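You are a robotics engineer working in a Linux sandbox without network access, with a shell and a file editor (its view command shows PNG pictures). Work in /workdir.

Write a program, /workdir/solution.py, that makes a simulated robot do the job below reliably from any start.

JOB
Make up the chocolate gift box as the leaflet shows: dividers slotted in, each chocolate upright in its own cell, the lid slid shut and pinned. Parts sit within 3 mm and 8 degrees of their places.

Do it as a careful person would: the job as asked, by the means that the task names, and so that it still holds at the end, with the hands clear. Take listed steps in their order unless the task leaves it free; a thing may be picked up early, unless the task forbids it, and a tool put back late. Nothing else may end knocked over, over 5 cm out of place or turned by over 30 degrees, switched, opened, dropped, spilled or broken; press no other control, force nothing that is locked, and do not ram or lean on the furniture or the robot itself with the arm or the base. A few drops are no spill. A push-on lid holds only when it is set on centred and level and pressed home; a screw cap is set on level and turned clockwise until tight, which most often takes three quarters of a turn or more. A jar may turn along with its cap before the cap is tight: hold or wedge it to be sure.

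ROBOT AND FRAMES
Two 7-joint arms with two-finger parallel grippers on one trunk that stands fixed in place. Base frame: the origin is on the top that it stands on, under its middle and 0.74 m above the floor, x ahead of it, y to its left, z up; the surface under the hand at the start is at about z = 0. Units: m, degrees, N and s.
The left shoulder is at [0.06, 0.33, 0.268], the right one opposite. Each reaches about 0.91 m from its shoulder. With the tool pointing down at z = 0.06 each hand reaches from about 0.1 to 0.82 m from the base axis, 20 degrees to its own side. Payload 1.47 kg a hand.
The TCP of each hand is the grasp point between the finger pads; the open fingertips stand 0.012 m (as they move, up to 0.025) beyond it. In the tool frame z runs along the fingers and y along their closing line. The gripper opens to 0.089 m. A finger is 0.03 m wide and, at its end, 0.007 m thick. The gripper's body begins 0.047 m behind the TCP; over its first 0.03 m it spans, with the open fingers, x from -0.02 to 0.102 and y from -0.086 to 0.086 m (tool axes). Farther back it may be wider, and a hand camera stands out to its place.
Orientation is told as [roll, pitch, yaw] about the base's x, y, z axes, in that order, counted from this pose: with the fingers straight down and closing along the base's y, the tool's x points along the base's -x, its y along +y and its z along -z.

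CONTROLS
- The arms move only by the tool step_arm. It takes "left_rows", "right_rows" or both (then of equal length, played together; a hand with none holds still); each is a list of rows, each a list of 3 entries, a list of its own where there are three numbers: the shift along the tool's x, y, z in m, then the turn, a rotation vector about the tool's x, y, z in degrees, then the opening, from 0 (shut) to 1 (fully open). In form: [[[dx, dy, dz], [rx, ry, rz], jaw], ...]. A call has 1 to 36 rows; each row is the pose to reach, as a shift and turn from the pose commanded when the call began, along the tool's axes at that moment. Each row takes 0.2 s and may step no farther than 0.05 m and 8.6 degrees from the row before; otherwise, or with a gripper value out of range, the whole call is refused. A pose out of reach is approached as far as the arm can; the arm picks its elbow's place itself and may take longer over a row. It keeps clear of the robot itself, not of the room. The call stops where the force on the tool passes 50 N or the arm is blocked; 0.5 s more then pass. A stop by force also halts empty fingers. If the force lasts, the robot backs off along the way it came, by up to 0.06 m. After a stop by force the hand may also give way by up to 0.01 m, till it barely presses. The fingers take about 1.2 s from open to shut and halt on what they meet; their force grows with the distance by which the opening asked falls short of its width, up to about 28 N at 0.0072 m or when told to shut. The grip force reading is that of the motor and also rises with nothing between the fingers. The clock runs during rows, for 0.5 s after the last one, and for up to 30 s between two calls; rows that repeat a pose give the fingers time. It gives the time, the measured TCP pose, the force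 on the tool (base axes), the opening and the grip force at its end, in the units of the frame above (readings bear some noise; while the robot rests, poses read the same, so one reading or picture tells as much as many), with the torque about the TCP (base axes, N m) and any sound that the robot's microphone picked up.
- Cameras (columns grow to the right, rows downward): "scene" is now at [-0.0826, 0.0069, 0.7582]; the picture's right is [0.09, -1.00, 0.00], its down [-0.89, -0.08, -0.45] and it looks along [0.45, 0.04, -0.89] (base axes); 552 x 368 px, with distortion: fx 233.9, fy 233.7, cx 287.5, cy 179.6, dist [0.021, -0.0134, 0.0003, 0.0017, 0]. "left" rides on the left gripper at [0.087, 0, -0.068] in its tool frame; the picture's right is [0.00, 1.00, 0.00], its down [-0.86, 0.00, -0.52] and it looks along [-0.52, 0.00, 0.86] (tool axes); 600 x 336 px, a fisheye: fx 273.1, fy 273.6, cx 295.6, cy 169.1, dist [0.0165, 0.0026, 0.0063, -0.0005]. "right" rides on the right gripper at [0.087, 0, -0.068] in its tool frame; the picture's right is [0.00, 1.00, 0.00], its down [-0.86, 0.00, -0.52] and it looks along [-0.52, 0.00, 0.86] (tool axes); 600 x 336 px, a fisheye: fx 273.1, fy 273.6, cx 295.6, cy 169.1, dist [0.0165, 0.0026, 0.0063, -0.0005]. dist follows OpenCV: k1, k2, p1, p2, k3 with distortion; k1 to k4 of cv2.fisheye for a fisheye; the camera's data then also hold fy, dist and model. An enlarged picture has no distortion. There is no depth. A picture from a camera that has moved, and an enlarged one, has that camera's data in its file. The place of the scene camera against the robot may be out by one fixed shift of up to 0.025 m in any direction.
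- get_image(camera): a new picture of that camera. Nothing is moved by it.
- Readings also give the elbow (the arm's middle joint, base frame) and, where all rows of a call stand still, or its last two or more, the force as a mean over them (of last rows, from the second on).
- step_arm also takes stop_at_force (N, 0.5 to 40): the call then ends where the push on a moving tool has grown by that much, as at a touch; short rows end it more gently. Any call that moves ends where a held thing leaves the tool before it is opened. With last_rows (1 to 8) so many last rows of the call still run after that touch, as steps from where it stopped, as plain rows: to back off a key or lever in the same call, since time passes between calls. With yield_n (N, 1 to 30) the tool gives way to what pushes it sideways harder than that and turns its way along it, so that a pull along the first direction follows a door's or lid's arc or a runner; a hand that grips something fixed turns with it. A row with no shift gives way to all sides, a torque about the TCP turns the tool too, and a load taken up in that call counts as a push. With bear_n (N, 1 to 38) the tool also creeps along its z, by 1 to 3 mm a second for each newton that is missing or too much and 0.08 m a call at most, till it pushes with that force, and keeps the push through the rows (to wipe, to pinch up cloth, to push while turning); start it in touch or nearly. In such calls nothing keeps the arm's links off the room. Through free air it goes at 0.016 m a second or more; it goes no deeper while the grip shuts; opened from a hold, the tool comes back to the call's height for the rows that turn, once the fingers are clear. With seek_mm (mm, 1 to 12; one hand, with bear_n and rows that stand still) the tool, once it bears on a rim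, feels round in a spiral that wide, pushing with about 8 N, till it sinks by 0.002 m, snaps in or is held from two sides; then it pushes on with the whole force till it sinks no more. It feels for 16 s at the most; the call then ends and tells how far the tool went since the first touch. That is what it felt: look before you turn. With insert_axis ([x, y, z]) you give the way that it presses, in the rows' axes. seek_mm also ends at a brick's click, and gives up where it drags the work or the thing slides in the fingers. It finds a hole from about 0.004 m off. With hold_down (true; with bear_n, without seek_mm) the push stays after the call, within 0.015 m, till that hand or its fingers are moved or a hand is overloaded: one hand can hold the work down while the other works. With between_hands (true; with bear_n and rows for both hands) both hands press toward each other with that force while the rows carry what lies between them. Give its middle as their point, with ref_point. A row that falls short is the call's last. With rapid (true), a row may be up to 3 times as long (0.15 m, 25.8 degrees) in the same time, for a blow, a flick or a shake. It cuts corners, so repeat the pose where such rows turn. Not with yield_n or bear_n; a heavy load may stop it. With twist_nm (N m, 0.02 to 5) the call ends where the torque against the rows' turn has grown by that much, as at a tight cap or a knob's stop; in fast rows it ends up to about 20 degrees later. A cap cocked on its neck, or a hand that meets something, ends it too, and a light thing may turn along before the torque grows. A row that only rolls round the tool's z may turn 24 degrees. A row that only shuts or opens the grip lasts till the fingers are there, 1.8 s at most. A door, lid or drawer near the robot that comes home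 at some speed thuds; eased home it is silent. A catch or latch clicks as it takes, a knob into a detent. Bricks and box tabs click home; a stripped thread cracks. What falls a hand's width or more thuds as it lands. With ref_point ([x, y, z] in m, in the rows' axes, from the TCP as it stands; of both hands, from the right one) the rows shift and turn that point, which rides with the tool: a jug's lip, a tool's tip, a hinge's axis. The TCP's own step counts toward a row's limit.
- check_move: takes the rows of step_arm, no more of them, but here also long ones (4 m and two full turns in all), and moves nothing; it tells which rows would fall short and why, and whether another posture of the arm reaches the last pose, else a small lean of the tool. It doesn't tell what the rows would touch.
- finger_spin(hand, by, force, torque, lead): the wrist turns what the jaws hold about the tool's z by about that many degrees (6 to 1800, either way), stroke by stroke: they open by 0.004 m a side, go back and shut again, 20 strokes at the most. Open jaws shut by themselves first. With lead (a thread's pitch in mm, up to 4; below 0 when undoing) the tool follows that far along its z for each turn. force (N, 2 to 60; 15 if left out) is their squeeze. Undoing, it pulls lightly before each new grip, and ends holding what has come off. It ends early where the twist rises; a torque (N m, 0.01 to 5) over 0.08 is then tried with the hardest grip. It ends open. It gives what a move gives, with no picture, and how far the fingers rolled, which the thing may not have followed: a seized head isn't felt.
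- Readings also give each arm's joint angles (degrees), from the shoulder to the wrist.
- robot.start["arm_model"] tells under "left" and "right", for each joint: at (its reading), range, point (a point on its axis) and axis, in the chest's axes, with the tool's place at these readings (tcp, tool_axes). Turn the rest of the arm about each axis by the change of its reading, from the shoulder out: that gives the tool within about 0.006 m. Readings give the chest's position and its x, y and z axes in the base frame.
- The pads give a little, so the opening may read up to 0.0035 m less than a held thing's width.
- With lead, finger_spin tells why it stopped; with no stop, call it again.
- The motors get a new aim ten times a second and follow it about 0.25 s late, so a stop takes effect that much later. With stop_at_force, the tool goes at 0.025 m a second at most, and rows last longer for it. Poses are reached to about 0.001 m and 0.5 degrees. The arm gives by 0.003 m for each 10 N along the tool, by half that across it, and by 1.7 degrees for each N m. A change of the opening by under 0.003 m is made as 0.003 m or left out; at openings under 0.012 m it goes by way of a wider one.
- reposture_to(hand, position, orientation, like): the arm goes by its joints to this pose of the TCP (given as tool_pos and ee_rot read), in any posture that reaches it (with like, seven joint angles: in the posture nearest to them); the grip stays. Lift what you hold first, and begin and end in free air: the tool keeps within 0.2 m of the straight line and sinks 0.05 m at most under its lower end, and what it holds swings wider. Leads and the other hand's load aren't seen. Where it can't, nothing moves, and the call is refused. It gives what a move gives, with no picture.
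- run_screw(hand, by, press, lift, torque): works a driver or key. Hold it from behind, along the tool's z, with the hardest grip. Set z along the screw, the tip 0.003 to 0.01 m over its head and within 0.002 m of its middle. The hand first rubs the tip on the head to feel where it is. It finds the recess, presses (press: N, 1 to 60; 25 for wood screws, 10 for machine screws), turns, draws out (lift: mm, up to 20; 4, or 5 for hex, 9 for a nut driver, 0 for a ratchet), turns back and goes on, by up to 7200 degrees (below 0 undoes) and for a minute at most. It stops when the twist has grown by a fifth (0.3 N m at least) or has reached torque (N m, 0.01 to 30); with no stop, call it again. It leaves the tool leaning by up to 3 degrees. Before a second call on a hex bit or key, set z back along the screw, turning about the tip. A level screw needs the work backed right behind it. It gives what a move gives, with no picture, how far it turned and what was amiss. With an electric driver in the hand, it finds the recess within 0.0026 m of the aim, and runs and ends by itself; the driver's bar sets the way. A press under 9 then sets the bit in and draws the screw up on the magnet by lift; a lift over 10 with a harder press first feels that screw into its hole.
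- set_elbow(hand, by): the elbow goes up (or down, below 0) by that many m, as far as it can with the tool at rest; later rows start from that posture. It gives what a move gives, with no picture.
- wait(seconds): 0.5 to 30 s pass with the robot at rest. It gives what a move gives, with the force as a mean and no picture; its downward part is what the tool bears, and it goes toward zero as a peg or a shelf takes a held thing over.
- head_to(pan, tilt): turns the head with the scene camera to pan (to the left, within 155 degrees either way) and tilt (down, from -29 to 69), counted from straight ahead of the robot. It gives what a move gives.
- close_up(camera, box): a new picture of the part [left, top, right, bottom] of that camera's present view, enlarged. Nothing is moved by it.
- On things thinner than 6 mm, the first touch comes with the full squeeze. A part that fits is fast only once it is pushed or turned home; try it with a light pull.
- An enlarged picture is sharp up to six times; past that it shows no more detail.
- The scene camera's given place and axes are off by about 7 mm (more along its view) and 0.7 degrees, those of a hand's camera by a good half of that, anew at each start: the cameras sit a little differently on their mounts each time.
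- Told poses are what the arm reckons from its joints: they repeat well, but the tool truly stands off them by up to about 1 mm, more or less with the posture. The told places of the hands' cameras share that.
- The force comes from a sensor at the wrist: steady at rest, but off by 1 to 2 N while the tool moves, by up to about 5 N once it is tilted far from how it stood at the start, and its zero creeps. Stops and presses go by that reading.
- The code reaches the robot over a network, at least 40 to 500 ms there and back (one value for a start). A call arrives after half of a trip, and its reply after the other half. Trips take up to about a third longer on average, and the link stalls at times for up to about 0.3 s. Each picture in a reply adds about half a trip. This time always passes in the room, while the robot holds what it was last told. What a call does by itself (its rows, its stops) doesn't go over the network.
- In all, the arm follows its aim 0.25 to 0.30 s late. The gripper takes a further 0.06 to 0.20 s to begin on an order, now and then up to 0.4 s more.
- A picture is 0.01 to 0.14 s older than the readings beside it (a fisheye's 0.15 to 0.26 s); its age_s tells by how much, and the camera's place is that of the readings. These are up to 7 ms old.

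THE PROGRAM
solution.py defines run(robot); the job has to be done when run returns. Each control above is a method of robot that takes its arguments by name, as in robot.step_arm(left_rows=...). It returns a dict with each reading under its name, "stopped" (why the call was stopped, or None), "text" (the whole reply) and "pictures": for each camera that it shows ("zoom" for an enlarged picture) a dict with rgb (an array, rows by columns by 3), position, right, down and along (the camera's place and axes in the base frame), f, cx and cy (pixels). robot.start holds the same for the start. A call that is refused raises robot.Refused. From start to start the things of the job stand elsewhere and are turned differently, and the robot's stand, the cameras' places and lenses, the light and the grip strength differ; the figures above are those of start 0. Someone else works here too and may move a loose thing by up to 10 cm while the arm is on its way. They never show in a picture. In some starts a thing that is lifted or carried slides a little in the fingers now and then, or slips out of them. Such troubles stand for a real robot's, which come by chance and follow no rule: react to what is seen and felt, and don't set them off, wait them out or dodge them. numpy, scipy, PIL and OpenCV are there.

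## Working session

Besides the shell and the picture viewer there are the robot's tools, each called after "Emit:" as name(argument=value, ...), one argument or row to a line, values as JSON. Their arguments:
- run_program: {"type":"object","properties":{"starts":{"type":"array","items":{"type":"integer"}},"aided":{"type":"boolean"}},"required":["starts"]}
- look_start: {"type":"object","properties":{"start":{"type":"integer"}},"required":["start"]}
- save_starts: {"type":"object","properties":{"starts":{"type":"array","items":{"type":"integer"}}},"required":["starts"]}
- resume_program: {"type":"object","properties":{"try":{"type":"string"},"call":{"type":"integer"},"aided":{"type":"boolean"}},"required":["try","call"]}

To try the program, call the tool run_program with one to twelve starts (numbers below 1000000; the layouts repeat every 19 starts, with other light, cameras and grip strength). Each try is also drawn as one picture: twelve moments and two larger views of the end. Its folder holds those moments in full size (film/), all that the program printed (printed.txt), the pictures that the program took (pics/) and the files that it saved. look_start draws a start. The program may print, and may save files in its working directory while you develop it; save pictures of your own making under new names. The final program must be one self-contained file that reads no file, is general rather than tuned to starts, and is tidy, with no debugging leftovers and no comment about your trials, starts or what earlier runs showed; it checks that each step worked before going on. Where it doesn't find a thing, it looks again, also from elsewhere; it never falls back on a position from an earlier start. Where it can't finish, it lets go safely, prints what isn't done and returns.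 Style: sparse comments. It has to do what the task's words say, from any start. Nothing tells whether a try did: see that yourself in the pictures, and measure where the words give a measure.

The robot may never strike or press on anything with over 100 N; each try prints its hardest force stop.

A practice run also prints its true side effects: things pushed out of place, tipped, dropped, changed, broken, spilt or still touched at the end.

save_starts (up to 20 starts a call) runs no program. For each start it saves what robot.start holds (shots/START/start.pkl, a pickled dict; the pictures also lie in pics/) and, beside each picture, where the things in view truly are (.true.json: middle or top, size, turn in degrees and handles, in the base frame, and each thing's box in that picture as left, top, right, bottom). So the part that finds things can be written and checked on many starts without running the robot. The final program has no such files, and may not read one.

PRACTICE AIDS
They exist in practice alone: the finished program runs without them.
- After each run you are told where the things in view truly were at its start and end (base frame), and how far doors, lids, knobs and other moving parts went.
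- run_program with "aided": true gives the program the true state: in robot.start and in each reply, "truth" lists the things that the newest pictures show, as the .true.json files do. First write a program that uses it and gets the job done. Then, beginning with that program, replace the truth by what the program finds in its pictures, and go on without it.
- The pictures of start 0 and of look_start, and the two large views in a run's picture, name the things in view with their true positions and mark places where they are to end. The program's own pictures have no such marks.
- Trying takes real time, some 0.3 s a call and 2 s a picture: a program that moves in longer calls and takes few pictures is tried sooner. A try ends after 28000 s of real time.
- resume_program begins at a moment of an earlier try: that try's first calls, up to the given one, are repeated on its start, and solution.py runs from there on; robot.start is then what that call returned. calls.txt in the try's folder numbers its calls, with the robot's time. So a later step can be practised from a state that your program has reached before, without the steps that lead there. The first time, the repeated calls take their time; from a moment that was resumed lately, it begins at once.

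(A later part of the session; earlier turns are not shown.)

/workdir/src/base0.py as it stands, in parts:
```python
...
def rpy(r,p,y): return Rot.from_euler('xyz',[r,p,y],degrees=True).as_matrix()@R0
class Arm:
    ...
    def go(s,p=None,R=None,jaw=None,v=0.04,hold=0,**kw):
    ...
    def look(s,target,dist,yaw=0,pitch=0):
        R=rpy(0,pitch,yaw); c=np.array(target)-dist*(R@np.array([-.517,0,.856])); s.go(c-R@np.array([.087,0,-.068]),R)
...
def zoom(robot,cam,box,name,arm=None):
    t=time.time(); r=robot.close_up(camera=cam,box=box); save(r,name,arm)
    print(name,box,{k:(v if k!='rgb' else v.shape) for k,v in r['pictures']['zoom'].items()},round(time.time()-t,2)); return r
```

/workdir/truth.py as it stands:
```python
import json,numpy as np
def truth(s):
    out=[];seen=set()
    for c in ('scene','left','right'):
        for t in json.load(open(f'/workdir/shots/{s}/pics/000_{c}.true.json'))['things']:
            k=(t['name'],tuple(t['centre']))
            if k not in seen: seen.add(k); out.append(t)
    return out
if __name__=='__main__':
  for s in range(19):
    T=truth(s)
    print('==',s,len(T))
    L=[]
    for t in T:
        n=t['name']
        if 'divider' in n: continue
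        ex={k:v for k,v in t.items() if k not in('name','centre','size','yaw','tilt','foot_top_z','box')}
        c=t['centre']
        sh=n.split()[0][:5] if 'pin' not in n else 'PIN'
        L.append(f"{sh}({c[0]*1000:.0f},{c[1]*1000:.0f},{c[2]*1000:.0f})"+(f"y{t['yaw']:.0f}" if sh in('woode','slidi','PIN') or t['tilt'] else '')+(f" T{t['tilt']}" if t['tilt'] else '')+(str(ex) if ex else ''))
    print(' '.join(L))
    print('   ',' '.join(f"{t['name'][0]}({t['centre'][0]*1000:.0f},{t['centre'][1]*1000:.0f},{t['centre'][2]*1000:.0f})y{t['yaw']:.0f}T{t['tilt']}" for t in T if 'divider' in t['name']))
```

```bash
cd /workdir; ls runs/003_start3 runs/003_start3/*/ | head -120 | tr '\n' ' '; cut -c1-700 runs/003_start3/printed.txt | head -50; head -5 runs/003_start3/calls.txt | cut -c1-300
```

```text
runs/003_start3: box.pkl box.png box1.pkl box1.png calls.txt film film.png leaf.pkl leaf.png leaf1.pkl leaf1.png leaf2.pkl leaf2.png leaf3.pkl leaf3.png leaf4.pkl leaf4.png leaf5.pkl leaf5.png leaf6.pkl leaf6.png leaf7.pkl leaf7.png lid.pkl lid.png lid1.pkl lid1.png pics printed.txt rack.pkl rack.png rack1.pkl rack1.png sleaf.pkl sleaf.png sleaf1.pkl sleaf1.png sleaf2.pkl sleaf2.png sleaf3.pkl sleaf3.png sleaf4.pkl sleaf4.png solution.py  runs/003_start3/film/: 00_0s.png 01_0s.png 02_5s.png 03_5s.png 04_5s.png 05_11s.png 06_11s.png 07_16s.png 08_16s.png 09_16s.png 10_20s.png 11_20s.png  runs/003_start3/pics/: 000_left.json 000_left.png 000_right.json 000_right.png 000_scene.json 000_scene.png 003_right.json 003_right.png 004_zoom.json 004_zoom.png 005_zoom.json 005_zoom.png 006_zoom.json 006_zoom.png 008_zoom.json 008_zoom.png 009_zoom.json 009_zoom.png 010_zoom.json 010_zoom.png 011_zoom.json 011_zoom.png 013_right.json 013_right.png 014_zoom.json 014_zoom.png 016_zoom.json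 016_zoom.png 018_right.json 018_right.png 019_zoom.json 019_zoom.png 022_right.json 022_right.png 023_zoom.json 023_zoom.png 024_zoom.json 024_zoom.png 025_zoom.json 025_zoom.png 026_zoom.json 026_zoom.png 027_zoom.json 027_zoom.png ['Refused', 'start']
right go [0.42 0.1  0.3 ] -> [0.4199 0.0999 0.3   ] [-0.1, 0.0, 0.0] [ 0.  -0.1  0. ] 0.0888 None [39.9, 16.9, 12.4, 84.0, -3.7, 79.6, -127.5] [] 0.83
time_s: 1.8
left_tool_pos: [0.4252, 0.4473, 0.267]
left_ee_rot: [0.0, 0.0, 0.0]
left_wrist_force: [0.0, 0.0, 0.0]
left_moment: [-0.01, 0.0, 0.0]
left_opening: 0.0888
left_grasp_force: 0.0
left_joint angles: [-28.9, -18.2, 9.8, 128.7, 3.3, 69.3, 159.3]
left_elbow: [0.0269, 0.302, 0.563]
right_tool_pos: [0.4199, 0.0999, 0.3]
right_ee_rot: [-0.1, 0.0, 0.0]
right_wrist_force: [0.0, -0.1, 0.0]
right_moment: [0.01, 0.01, -0.01]
right_opening: 0.0888
right_grasp_force: 0.0
right_joint angles: [39.9, 16.9, 12.4, 84.0, -3.7, 79.6, -127.5]
right_elbow: [0.1559, -0.2349, 0.533]
right joints allow a turn about the tool's z of: [310.0, -50.0]
chest position: [-0.0, 0.0001, 0.2683]
chest axes: [[1.0, 0.0, 0.0], [0.0, 1.0, 0.0], [0.0, 0.0, 1.0]]
{'stopped': None, 'time_s': 1.8, 'left_tool_pos': [0.4252, 0.4473, 0.267], 'left_ee_rot': [0.0, 0.0, 0.0], 'left_wrist_force': [0.0, 0.0, 0.0], 'left_moment': [-0.01, 0.0, 0.0], 'left_opening': 0.0888, 'left_grasp_force': 0.0, 'left_joint angles': [-28.9, -18.2, 9.8, 128.7, 3.3, 69.3, 159.3], 'left_elbow': [0.0269, 0.302, 0.563], 'right_tool_pos': [0.4199, 0.0999, 0.3], 'right_ee_rot': [-0.1, 0.0, 0.0], 'right_wrist_force': [0.0, -0.1, 0.0], 'right_moment': [0.01, 0.01, -0.01], 'right_opening': 0.0888, 'right_grasp_force': 0.0, 'right_joint angles': [39.9, 16.9, 12.4, 84.0, -3.7, 79.6, -127.5], 'right_elbow': [0.1559, -0.2349, 0.533], "right joints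 allow a turn about the tool's z of": [310.0
right go [0.42 0.17 0.27] -> [0.4206 0.1702 0.2707] [-0.1, -19.9, -0.2] [-0.2 -0.3 -0.1] 0.0888 None [50.2, 20.0, 11.9, 88.3, -24.0, 64.2, -109.6] [] 0.6
taken ['stopped', 'text', 'taken', 'truth', 'pictures']
leaf1 [100, 20, 300, 170] {'position': array([0.3156, 0.1702, 0.3038]), 'right': array([ 0.0025,  1.    , -0.0032]), 'down': array([0.6262, 0.0009, 0.7796]), 'along': array([ 0.7796, -0.0039, -0.6262]), 'f': 606.1, 'cx': 588.9, 'cy': 522.6, 'age_s': 0.2, 'rgb': (600, 600, 3)} 0.96
2.22 times; it has an f, cx and cy of its own ['stopped', 'text', '2.22 times; it has an f, cx and cy of its own', 'truth', 'pictures']
leaf2 [300, 20, 500, 170] {'position': array([0.3156, 0.1703, 0.3038]), 'right': array([ 0.0025,  1.    , -0.0031]), 'down': array([0.6262, 0.0009, 0.7796]), 'along': array([ 0.7796, -0.0039, -0.6262]), 'f': 587.4, 'cx': -9.7, 'cy': 520.6, 'age_s': 0.213, 'rgb': (600, 600, 3)} 0.94
leaf3 [100, 140, 300, 290] {'position': array([0.3157, 0.1703, 0.3038]), 'right': array([ 0.0025,  1.    , -0.0032]), 'down': array([0.6263, 0.0009, 0.7796]), 'along': array([ 0.7796, -0.0039, -0.6263]), 'f': 633.6, 'cx': 589.0, 'cy': 158.7, 'age_s': 0.209, 'rgb': (600, 600, 3)} 0.84
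leaf4 [300, 140, 500, 290] {'position': array([0.3156, 0.1703, 0.3038]), 'right': array([ 0.0025,  1.    , -0.0032]), 'down': array([0.6262, 0.0009, 0.7796]), 'along': array([ 0.7796, -0.0039, -0.6262]), 'f': 615.3, 'cx': -10.1, 'cy': 159.8, 'age_s': 0.212, 'rgb': (600, 600, 3)} 0.88
leaf5 [250, 120, 350, 220] {'position': array([0.3156, 0.1703, 0.3038]), 'right': array([ 0.0025,  1.    , -0.0032]), 'down': array([0.6263, 0.0009, 0.7796]), 'along': array([ 0.7796, -0.0039, -0.6263]), 'f': 1602.7, 'cx': 273.2, 'cy': 294.3, 'age_s': 0.231, 'rgb': (600, 600, 3)} 0.84
leaf6 [100, 140, 500, 200] {'position': array([0.3156, 0.1703, 0.3038]), 'right': array([ 0.0025,  1.    , -0.0032]), 'down': array([0.6263, 0.0009, 0.7796]), 'along': array([ 0.7796, -0.0039, -0.6263]), 'f': 336.8, 'cx': 290.4, 'cy': 298.4, 'age_s': 0.201, 'rgb': (600, 600, 3)} 0.88
leaf7 [0, 0, 600, 336] {'position': array([0.3156, 0.1703, 0.3038]), 'right': array([ 0.0025,  1.    , -0.0032]), 'down': array([0.6263, 0.0009, 0.7796]), 'along': array([ 0.7796, -0.0039, -0.6263]), 'f': 139.9, 'cx': 299.8, 'cy': 299.8, 'age_s': 0.207, 'rgb': (600, 600, 3)} 0.87
right go [0.3057 0.058  0.176 ] -> [0.3057 0.0581 0.1763] [0.0, -0.2, 0.0] [-0.1  0.1  0. ] 0.0888 None [42.7, 1.4, 15.1, 124.3, -0.7, 54.3, -121.8] [] 0.8
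box1 [180, 70, 420, 260] {'position': array([0.2187, 0.0577, 0.243 ]), 'right': array([ 0.    ,  1.    , -0.0035]), 'down': array([0.854 , 0.0018, 0.5202]), 'along': array([ 0.5202, -0.0031, -0.854 ]), 'f': 611.5, 'cx': 287.2, 'cy': 310.8, 'age_s': 0.232, 'rgb': (600, 600, 3)} 0.87
sleaf [80, 0, 310, 130] {'position': array([0.0754, 0.0428, 1.0712]), 'right': array([-0.0741, -0.9972,  0.    ]), 'down': array([-0.9636,  0.0716, -0.2574]), 'along': array([ 0.2567, -0.0191, -0.9663]), 'f': 1213.2, 'cx': 497.9, 'cy': 461.2, 'age_s': 0.099, 'rgb': (372, 552, 3)} 0.61
right go [ 0.2507 -0.131   0.146 ] -> [ 0.2506 -0.1319  0.145 ] [0.1, -0.2, 0.0] [-0.4 -0.2 -0.2] 0.0888 None [42.2, -34.0, 4.2, 161.7, 2.9, 52.0, -136.1] [] 0.75
lid1 [180, 70, 420, 260] {'position': array([ 0.1638, -0.1315,  0.2131]), 'right': array([-0.    ,  1.    , -0.0036]), 'down': array([0.8539, 0.0019, 0.5204]), 'along': array([ 0.5204, -0.0031, -0.8539]), 'f': 611.5, 'cx': 287.2, 'cy': 310.8, 'age_s': 0.212, 'rgb': (600, 600, 3)} 0.93
right go [ 0.3528 -0.32    0.166 ] -> [ 0.3526 -0.3203  0.1661] [-0.1, -0.1, 0.0] [ 0.   0.2 -0.2] 0.0888 None [24.3, -33.9, -21.8, 156.1, -14.5, 56.5, -166.1] [] 0.92
rack1 [180, 70, 420, 260] {'position': array([ 0.2659, -0.3208,  0.233 ]), 'right': array([ 2.0e-04,  1.0e+00, -3.7e-03]), 'down': array([0.8541, 0.0017, 0.5201]), 'along': array([ 0.5201, -0.0033, -0.8541]), 'f': 611.5, 'cx': 287.2, 'cy': 310.8, 'age_s': 0.203, 'rgb': (600, 600, 3)} 0.95
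sleaf1 [80, 0, 200, 70] {'position': array([0.0754, 0.0428, 1.0712]), 'right': array([-0.0741, -0.9972,  0.    ]), 'down': array([-0.9636,  0.0716, -0.2574]), 'along': array([ 0.2567, -0.0191, -0.9663]), 'f': 2328.2, 'cx': 955.1, 'cy': 852.0, 'age_s': 0.084, 'rgb': (372, 552, 3)} 0.51
sleaf2 [190, 0, 310, 70] {'position': array([0.0754, 0.0428, 1.0712]), 'right': array([-0.0741, -0.9972,  0.    ]), 'down': array([-0.9636,  0.0716, -0.2574]), 'along': array([ 0.2567, -0.0191, -0.9663]), 'f': 2324.9, 'cx': 448.7, 'cy': 851.4, 'age_s': 0.083, 'rgb': (372, 552, 3)} 0.48
sleaf3 [100, 55, 220, 130] {'position': array([0.0754, 0.0428, 1.0712]), 'right': array([-0.0741, -0.9972,  0.    ]), 'down': array([-0.9636,  0.0716, -0.2574]), 'along': array([ 0.2567, -0.0191, -0.9663]), 'f': 2326.5, 'cx': 862.8, 'cy': 587.2, 'age_s': 0.073, 'rgb': (372, 552, 3)} 0.49
sleaf4 [190, 45, 310, 120] {'position': array([0.0754, 0.0428, 1.0712]), 'right': array([-0.0741, -0.9972,  0.    ]), 'down': array([-0.9636,  0.0716, -0.2574]), 'along': array([ 0.2567, -0.0191, -0.9663]), 'f': 2323.3, 'cx': 448.4, 'cy': 632.9, 'age_s': 0.083, 'rgb': (372, 552, 3)} 0.49
1 1.8 s step_arm
2 3.4 s step_arm
3 3.8 s get_image
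4 4.3 s close_up
5 4.9 s close_up
```

```bash
cd /workdir && cat > mont.py <<'E'
import sys,cv2,numpy as np
# mont.py out cols [r] files...
out,cols=sys.argv[1],int(sys.argv[2]); fs=sys.argv[3:]; rot=False; size=None
while fs[0] in('r',) or fs[0].startswith('s='):
    if fs[0]=='r': rot=True
    else: size=int(fs[0][2:])
    fs=fs[1:]
ims=[cv2.imread(f) for f in fs]
if rot: ims=[i[::-1,::-1].copy() for i in ims]
if size: ims=[cv2.resize(i,None,fx=size/i.shape[1],fy=size/i.shape[1],interpolation=cv2.INTER_AREA if size<i.shape[1] else cv2.INTER_CUBIC) for i in ims]
H=max(i.shape[0] for i in ims);W=max(i.shape[1] for i in ims)
rows=-(-len(ims)//cols); M=np.zeros((H*rows,W*cols,3),np.uint8)
for k,(i,f) in enumerate(zip(ims,fs)):
    cv2.putText(i,f.split('/')[-1][:-4],(4,14),0,.45,(0,255,255),1)
    M[k//cols*H:k//cols*H+i.shape[0],k%cols*W:k%cols*W+i.shape[1]]=i
cv2.imwrite(out,M)
E
cd runs/003_start3; python3 ../../mont.py ../../tmp/a.png 2 r leaf4.png leaf3.png leaf2.png leaf1.png;  python3 ../../mont.py ../../tmp/b.png 3 r box1.png lid1.png rack1.png
```

```text
(no output)
```

View /workdir/tmp/a.png

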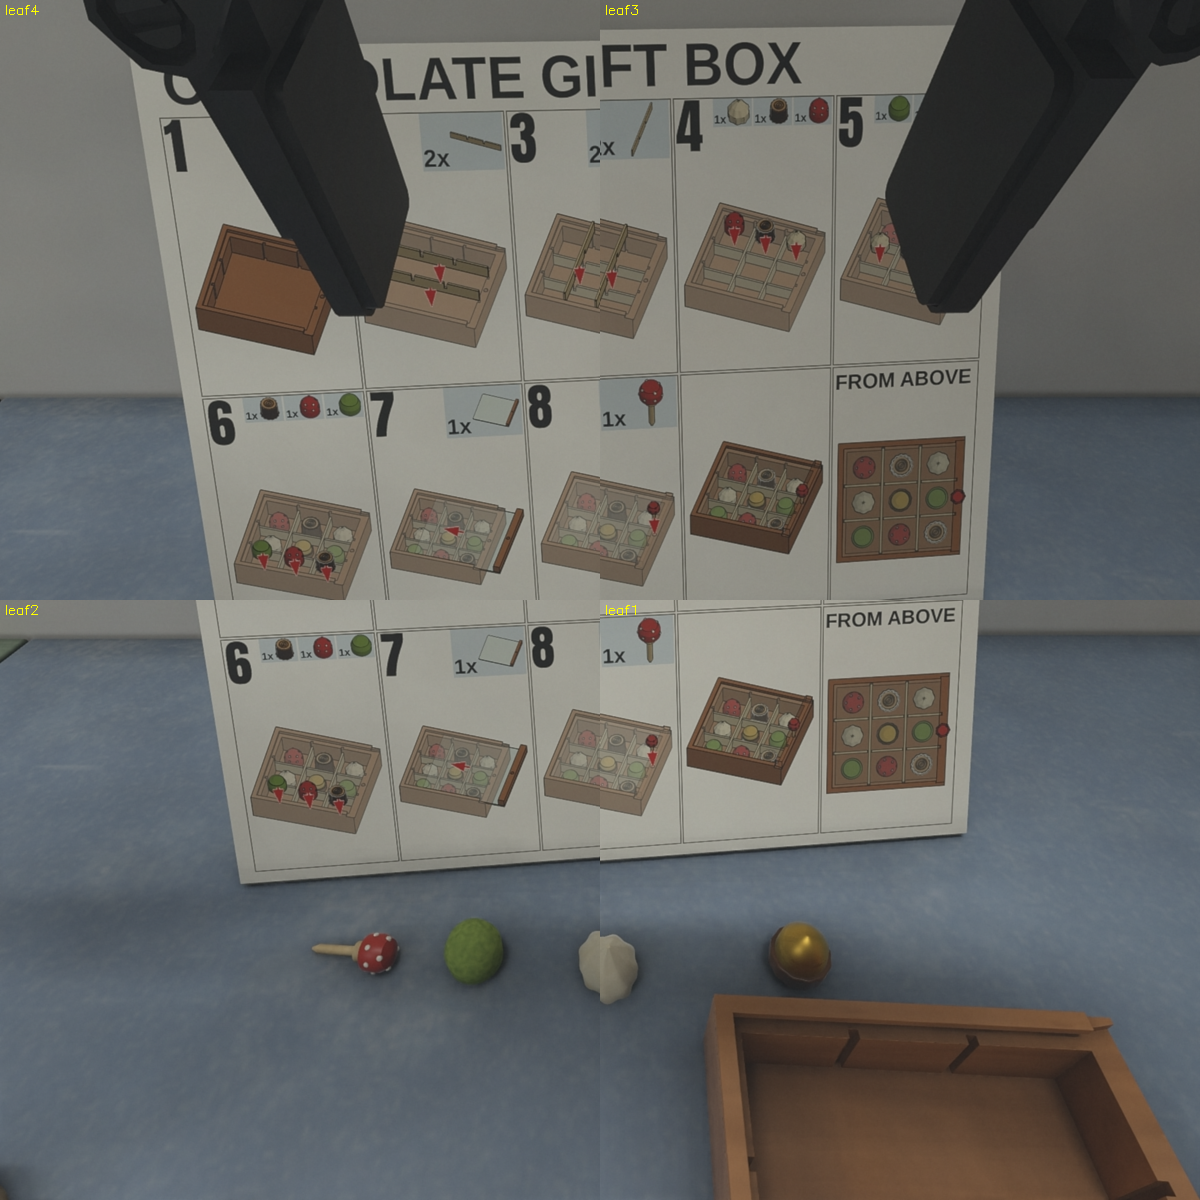

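View /workdir/tmp/b.png

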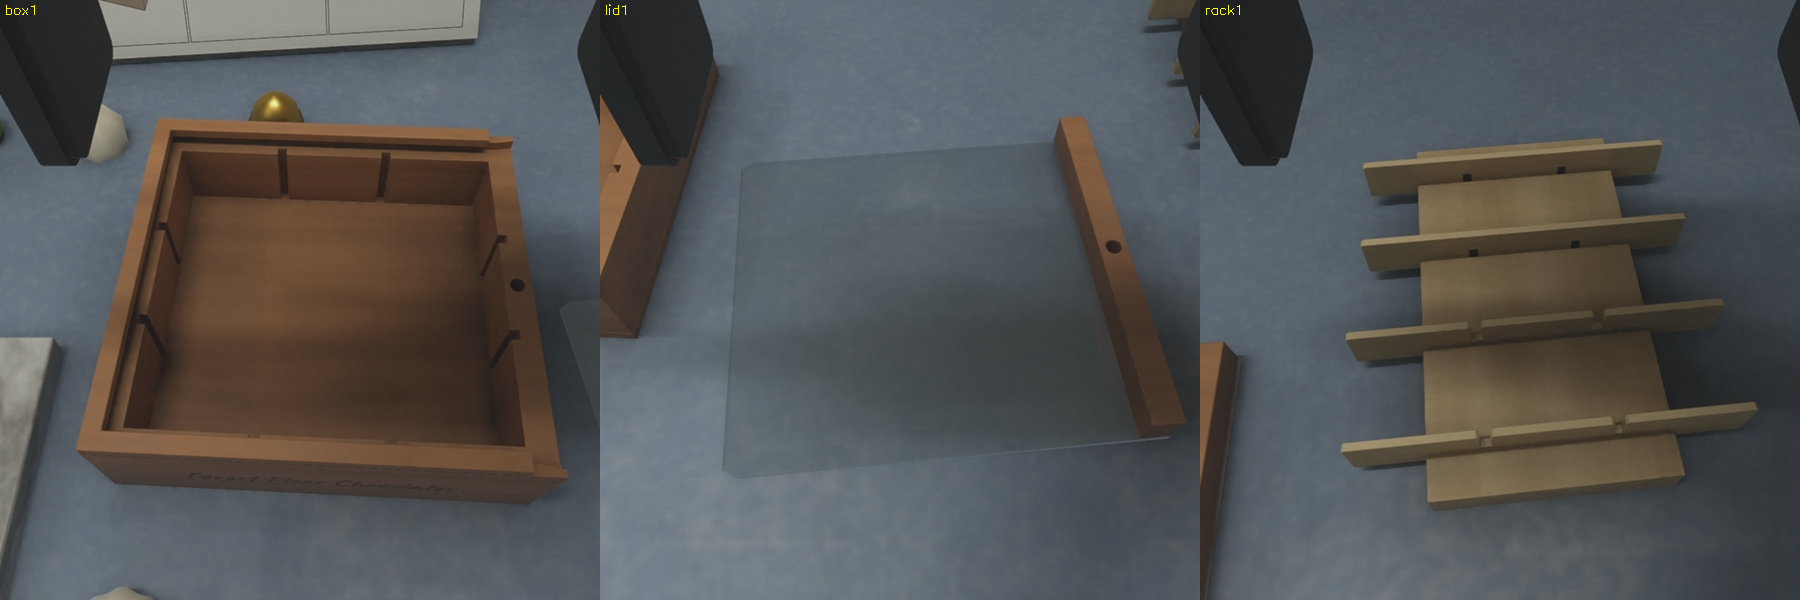

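```bash
cd /workdir
cat > src/e2.py <<'E'
def run(robot):
    R=Arm(robot,'right'); L=Arm(robot,'left')
    B=[0.348,0.058,0.03]
    L.go([0.25,0.6,0.3],rpy(0,0,0))
    R.go([0.33,-0.06,0.25])
    for j in (1,.75,.5,.32,.15,0):
        R.go(jaw=j,hold=5); zoom(robot,'right',[140,120,460,336],f'fing_{j}',R)
    R.go(jaw=1,hold=5)
    for k,yaw in enumerate((0,-45,-90,-135,-180,-225,-270)):
        R.look(B,0.24,yaw); R.go()
        zoom(robot,'right',[180,60,420,280],f'box_{k}',R)
        if k%2==0:
            for m,b in enumerate(([190,65,305,180],[290,65,405,180],[190,160,305,275],[290,160,405,275])):
                zoom(robot,'right',b,f'box_{k}_{m}',R)
    R.go(R=rpy(0,0,-270),p=[0.348,-0.06,0.2])
    R.look([0.348,-0.02,0.04],0.2,-270,-35); R.go()
    zoom(robot,'right',[170,60,430,280],f'box_low',R)
    zoom(robot,'right',[150,120,250,220],f'box_low_0',R)
    zoom(robot,'right',[340,120,440,220],f'box_low_1',R)
    R.go(R=rpy(0,0,-270),p=[0.348,-0.1,0.2])
    for k,yaw in enumerate((-270,-180,-90)):
        R.look([0.293,-0.131,0.01],0.24,yaw); R.go()
        zoom(robot,'right',[180,60,420,280],f'lid_{k}',R)
        R.look([0.3,-0.2,0.01],0.2,yaw); R.go()
        zoom(robot,'right',[190,60,410,280],f'bar_{k}',R)
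    for k,yaw in enumerate((-20,-90,-180,-270)):
        R.look([0.395,-0.32,0.02],0.24,yaw); R.go()
        zoom(robot,'right',[180,60,420,280],f'rack_{k}',R)
        zoom(robot,'right',[240,110,360,230],f'rack_{k}_0',R)
    R.go([0.33,-0.02,0.25],rpy(0,0,-270))
    L.go([0.33,0.35,0.3],rpy(0,0,-90))
    L.look([0.33,-0.02,0.33],0.36,-90,-59);L.go()
    for k,yaw in enumerate((-270,-180)):
        R.go(R=rpy(0,0,yaw))
        for j in (1,.5,.32,0):
            R.go(jaw=j,hold=5)
            if j in (1,.32):
                zoom(robot,'left',[150,20,450,320],f'hand_{k}_{j}',L)
            zoom(robot,'left',[230,70,360,170],f'tip_{k}_{j}',L)
E
cat src/base0.py src/e2.py > solution.py; sed -i 's/^    print(name,box.*/    return r/' solution.py src/base0.py
```

```text
(no output)
```

Emit:
run_program(
  starts=[3],
  aided=true,
)

```text
start 3: the program ran to its end; ended at 154 s after 119 calls; force stops 0; side effects: none; picture: runs/004_start3/film.png
truly, at the start (base frame, m): wooden chocolate box middle [0.348, 0.058, 0.023], turned -93.0 degrees; long divider middle [0.334, -0.328, 0.019], turned -84.0 degrees; long divider middle [0.376, -0.324, 0.019], turned -84.0 degrees; short divider middle [0.417, -0.319, 0.019], turned -84.0 degrees; short divider middle [0.459, -0.315, 0.019], turned -84.0 degrees; moss chocolate middle [0.459, 0.245, 0.013], turned 46.0 degrees; toadstool chocolate middle [0.326, 0.334, 0.026], turned -143.0 degrees; stump chocolate middle [0.303, 0.213, 0.024], turned 161.0 degrees; snowdrop chocolate middle [0.456, 0.178, 0.014], turned -13.0 degrees; acorn chocolate middle [0.461, 0.084, 0.015], turned 84.0 degrees; moss chocolate middle [0.145, 0.262, 0.013], turned -113.0 degrees; toadstool chocolate middle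 [0.266, 0.432, 0.014], turned -133.0 degrees; stump chocolate middle [0.232, 0.386, 0.012], turned -179.0 degrees; snowdrop chocolate middle [0.225, 0.129, 0.014], turned 134.0 degrees; sliding lid middle [0.293, -0.131, 0.009], turned -84.0 degrees; toadstool lock pin middle [0.461, 0.309, 0.007], turned -9.0 degrees
truly, at the end (base frame, m): wooden chocolate box middle [0.348, 0.058, 0.023], turned -93.0 degrees; long divider middle [0.334, -0.328, 0.019], turned -84.0 degrees; long divider middle [0.376, -0.324, 0.019], turned -84.0 degrees; short divider middle [0.417, -0.319, 0.019], turned -84.0 degrees; short divider middle [0.459, -0.315, 0.019], turned -84.0 degrees; moss chocolate middle [0.459, 0.245, 0.013], turned 46.0 degrees; toadstool chocolate middle [0.326, 0.334, 0.026], turned -143.0 degrees; stump chocolate middle [0.303, 0.213, 0.024], turned 161.0 degrees; snowdrop chocolate middle [0.456, 0.178, 0.014], turned -13.0 degrees; acorn chocolate middle [0.461, 0.084, 0.015], turned 84.0 degrees; moss chocolate middle [0.145, 0.262, 0.013], turned -113.0 degrees; toadstool chocolate middle [0.266, 0.432, 0.014], turned -133.0 degrees; stump chocolate middle [0.232, 0.386, 0.012], turned -179.0 degrees; snowdrop chocolate middle [0.225, 0.129, 0.014], turned 134.0 degrees; sliding lid middle [0.293, -0.131, 0.009], turned -84.0 degrees; toadstool lock pin middle [0.461, 0.309, 0.007], turned -9.0 degrees
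 0.45
right go [ 0.395  -0.3571  0.1574] -> [ 0.3956 -0.3568  0.1575] [0.0, 0.0, 89.8] [-0.1  0.1  0.1] 0.0888 None [15.7, -21.8, -19.9, 149.6, -9.3, 51.4, 93.1] [] 2.29
right go [ 0.395  -0.3571  0.1574] -> [ 0.3954 -0.3566  0.1574] [0.0, 0.0, 89.9] [0. 0. 0.] 0.0888 None [15.7, -21.9, -19.9, 149.7, -9.4, 51.4, 93.1] [] 0.63
right go [ 0.33 -0.02  0.25] -> [ 0.3293 -0.0198  0.2503] [0.0, 0.1, 89.9] [-0.1 -0.1  0. ] 0.0888 None [35.7, -12.2, 12.4, 125.9, 2.7, 66.2, 136.8] [] 1.19
left go [0.33 0.35 0.3 ] -> [0.33   0.3509 0.2998] [0.2, -0.1, -89.7] [-0.1  0.1  0. ] 0.0888 None [-6.4, -41.8, 1.4, 140.5, 1.0, 81.2, 84.8] [] 1.67
left go [0.33   0.2369 0.3687] -> [0.3297 0.2377 0.369 ] [-0.1, -59.1, -89.9] [ 0.2  0.3 -0.1] 0.0888 None [3.6, -39.0, -21.7, 141.6, 43.8, 91.1, 72.7] [] 1.24
left go [0.33   0.2369 0.3687] -> [0.3296 0.2371 0.3688] [-0.1, -59.1, -89.8] [0.  0.2 0. ] 0.0888 None [3.6, -39.0, -21.5, 141.7, 43.9, 91.0, 72.8] [] 0.74
right go [ 0.33 -0.02  0.25] -> [ 0.3297 -0.02    0.2504] [0.0, 0.0, 89.9] [ 0.1 -0.1  0.1] 0.0888 None [35.7, -12.3, 12.4, 125.9, 2.9, 66.1, 136.7] [] 0.45
right go [ 0.33 -0.02  0.25] -> [ 0.3297 -0.02    0.2504] [0.0, 0.0, 89.9] [ 0.  -0.1  0.1] 0.0888 None [35.7, -12.3, 12.4, 125.9, 2.9, 66.1, 136.7] [] 0.81
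right go [ 0.33 -0.02  0.25] -> [ 0.3297 -0.02    0.2503] [0.0, 0.0, 89.9] [0. 0. 0.] 0.0447 None [35.7, -12.3, 12.4, 125.9, 2.9, 66.1, 136.7] [] 1.13
right go [ 0.33 -0.02  0.25] -> [ 0.3297 -0.02    0.2503] [0.0, 0.0, 89.9] [ 0.  -0.1  0.1] 0.0288 None [35.7, -12.3, 12.4, 125.9, 2.9, 66.1, 136.7] [] 0.93
right go [ 0.33 -0.02  0.25] -> [ 0.3297 -0.02    0.2503] [0.0, 0.0, 89.9] [ 0.  -0.1  0. ] 0.0 None [35.7, -12.3, 12.4, 125.9, 2.9, 66.1, 136.7] [] 1.08
right go [ 0.33 -0.02  0.25] -> [ 0.3298 -0.0199  0.2502] [0.0, 0.0, -179.8] [-0.1 -0.1 -0.1] 0.0 None [42.5, -12.0, 6.1, 125.9, 1.3, 66.0, 47.7] [] 1.45
right go [ 0.33 -0.02  0.25] -> [ 0.3298 -0.0199  0.2502] [0.0, 0.1, -179.9] [-0.1 -0.1  0. ] 0.0888 None [42.4, -12.0, 6.1, 126.0, 1.3, 66.0, 47.8] [] 1.43
right go [ 0.33 -0.02  0.25] -> [ 0.3298 -0.0199  0.2502] [0.0, 0.1, -179.9] [-0.1 -0.1 -0.1] 0.0441 None [42.4, -12.0, 6.1, 126.0, 1.3, 66.0, 47.8] [] 1.17
right go [ 0.33 -0.02  0.25] -> [ 0.3298 -0.0199  0.2501] [0.0, 0.1, -179.9] [0. 0. 0.] 0.0279 None [42.4, -12.0, 6.1, 126.0, 1.3, 66.0, 47.8] [] 1.0
right go [ 0.33 -0.02  0.25] -> [ 0.3298 -0.0199  0.2501] [0.0, 0.1, -179.9] [ 0.   0.  -0.1] 0.0 None [42.4, -12.0, 6.1, 126.0, 1.3, 66.0, 47.8] [] 1.12
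```

```bash
cd /workdir/runs/004_start3; python3 ../../mont.py ../../tmp/a.png 3 r box_0_3.png box_0_2.png box_low.png box_0_0.png box_low_0.png box_low_1.png;  python3 ../../mont.py ../../tmp/b.png 4 r s=450 hand_0_1.png hand_0_0.32.png hand_1_1.png hand_1_0.32.png tip_0_0.32.png tip_0_0.png tip_1_0.32.png fing_0.32.png
```

```text
(no output)
```

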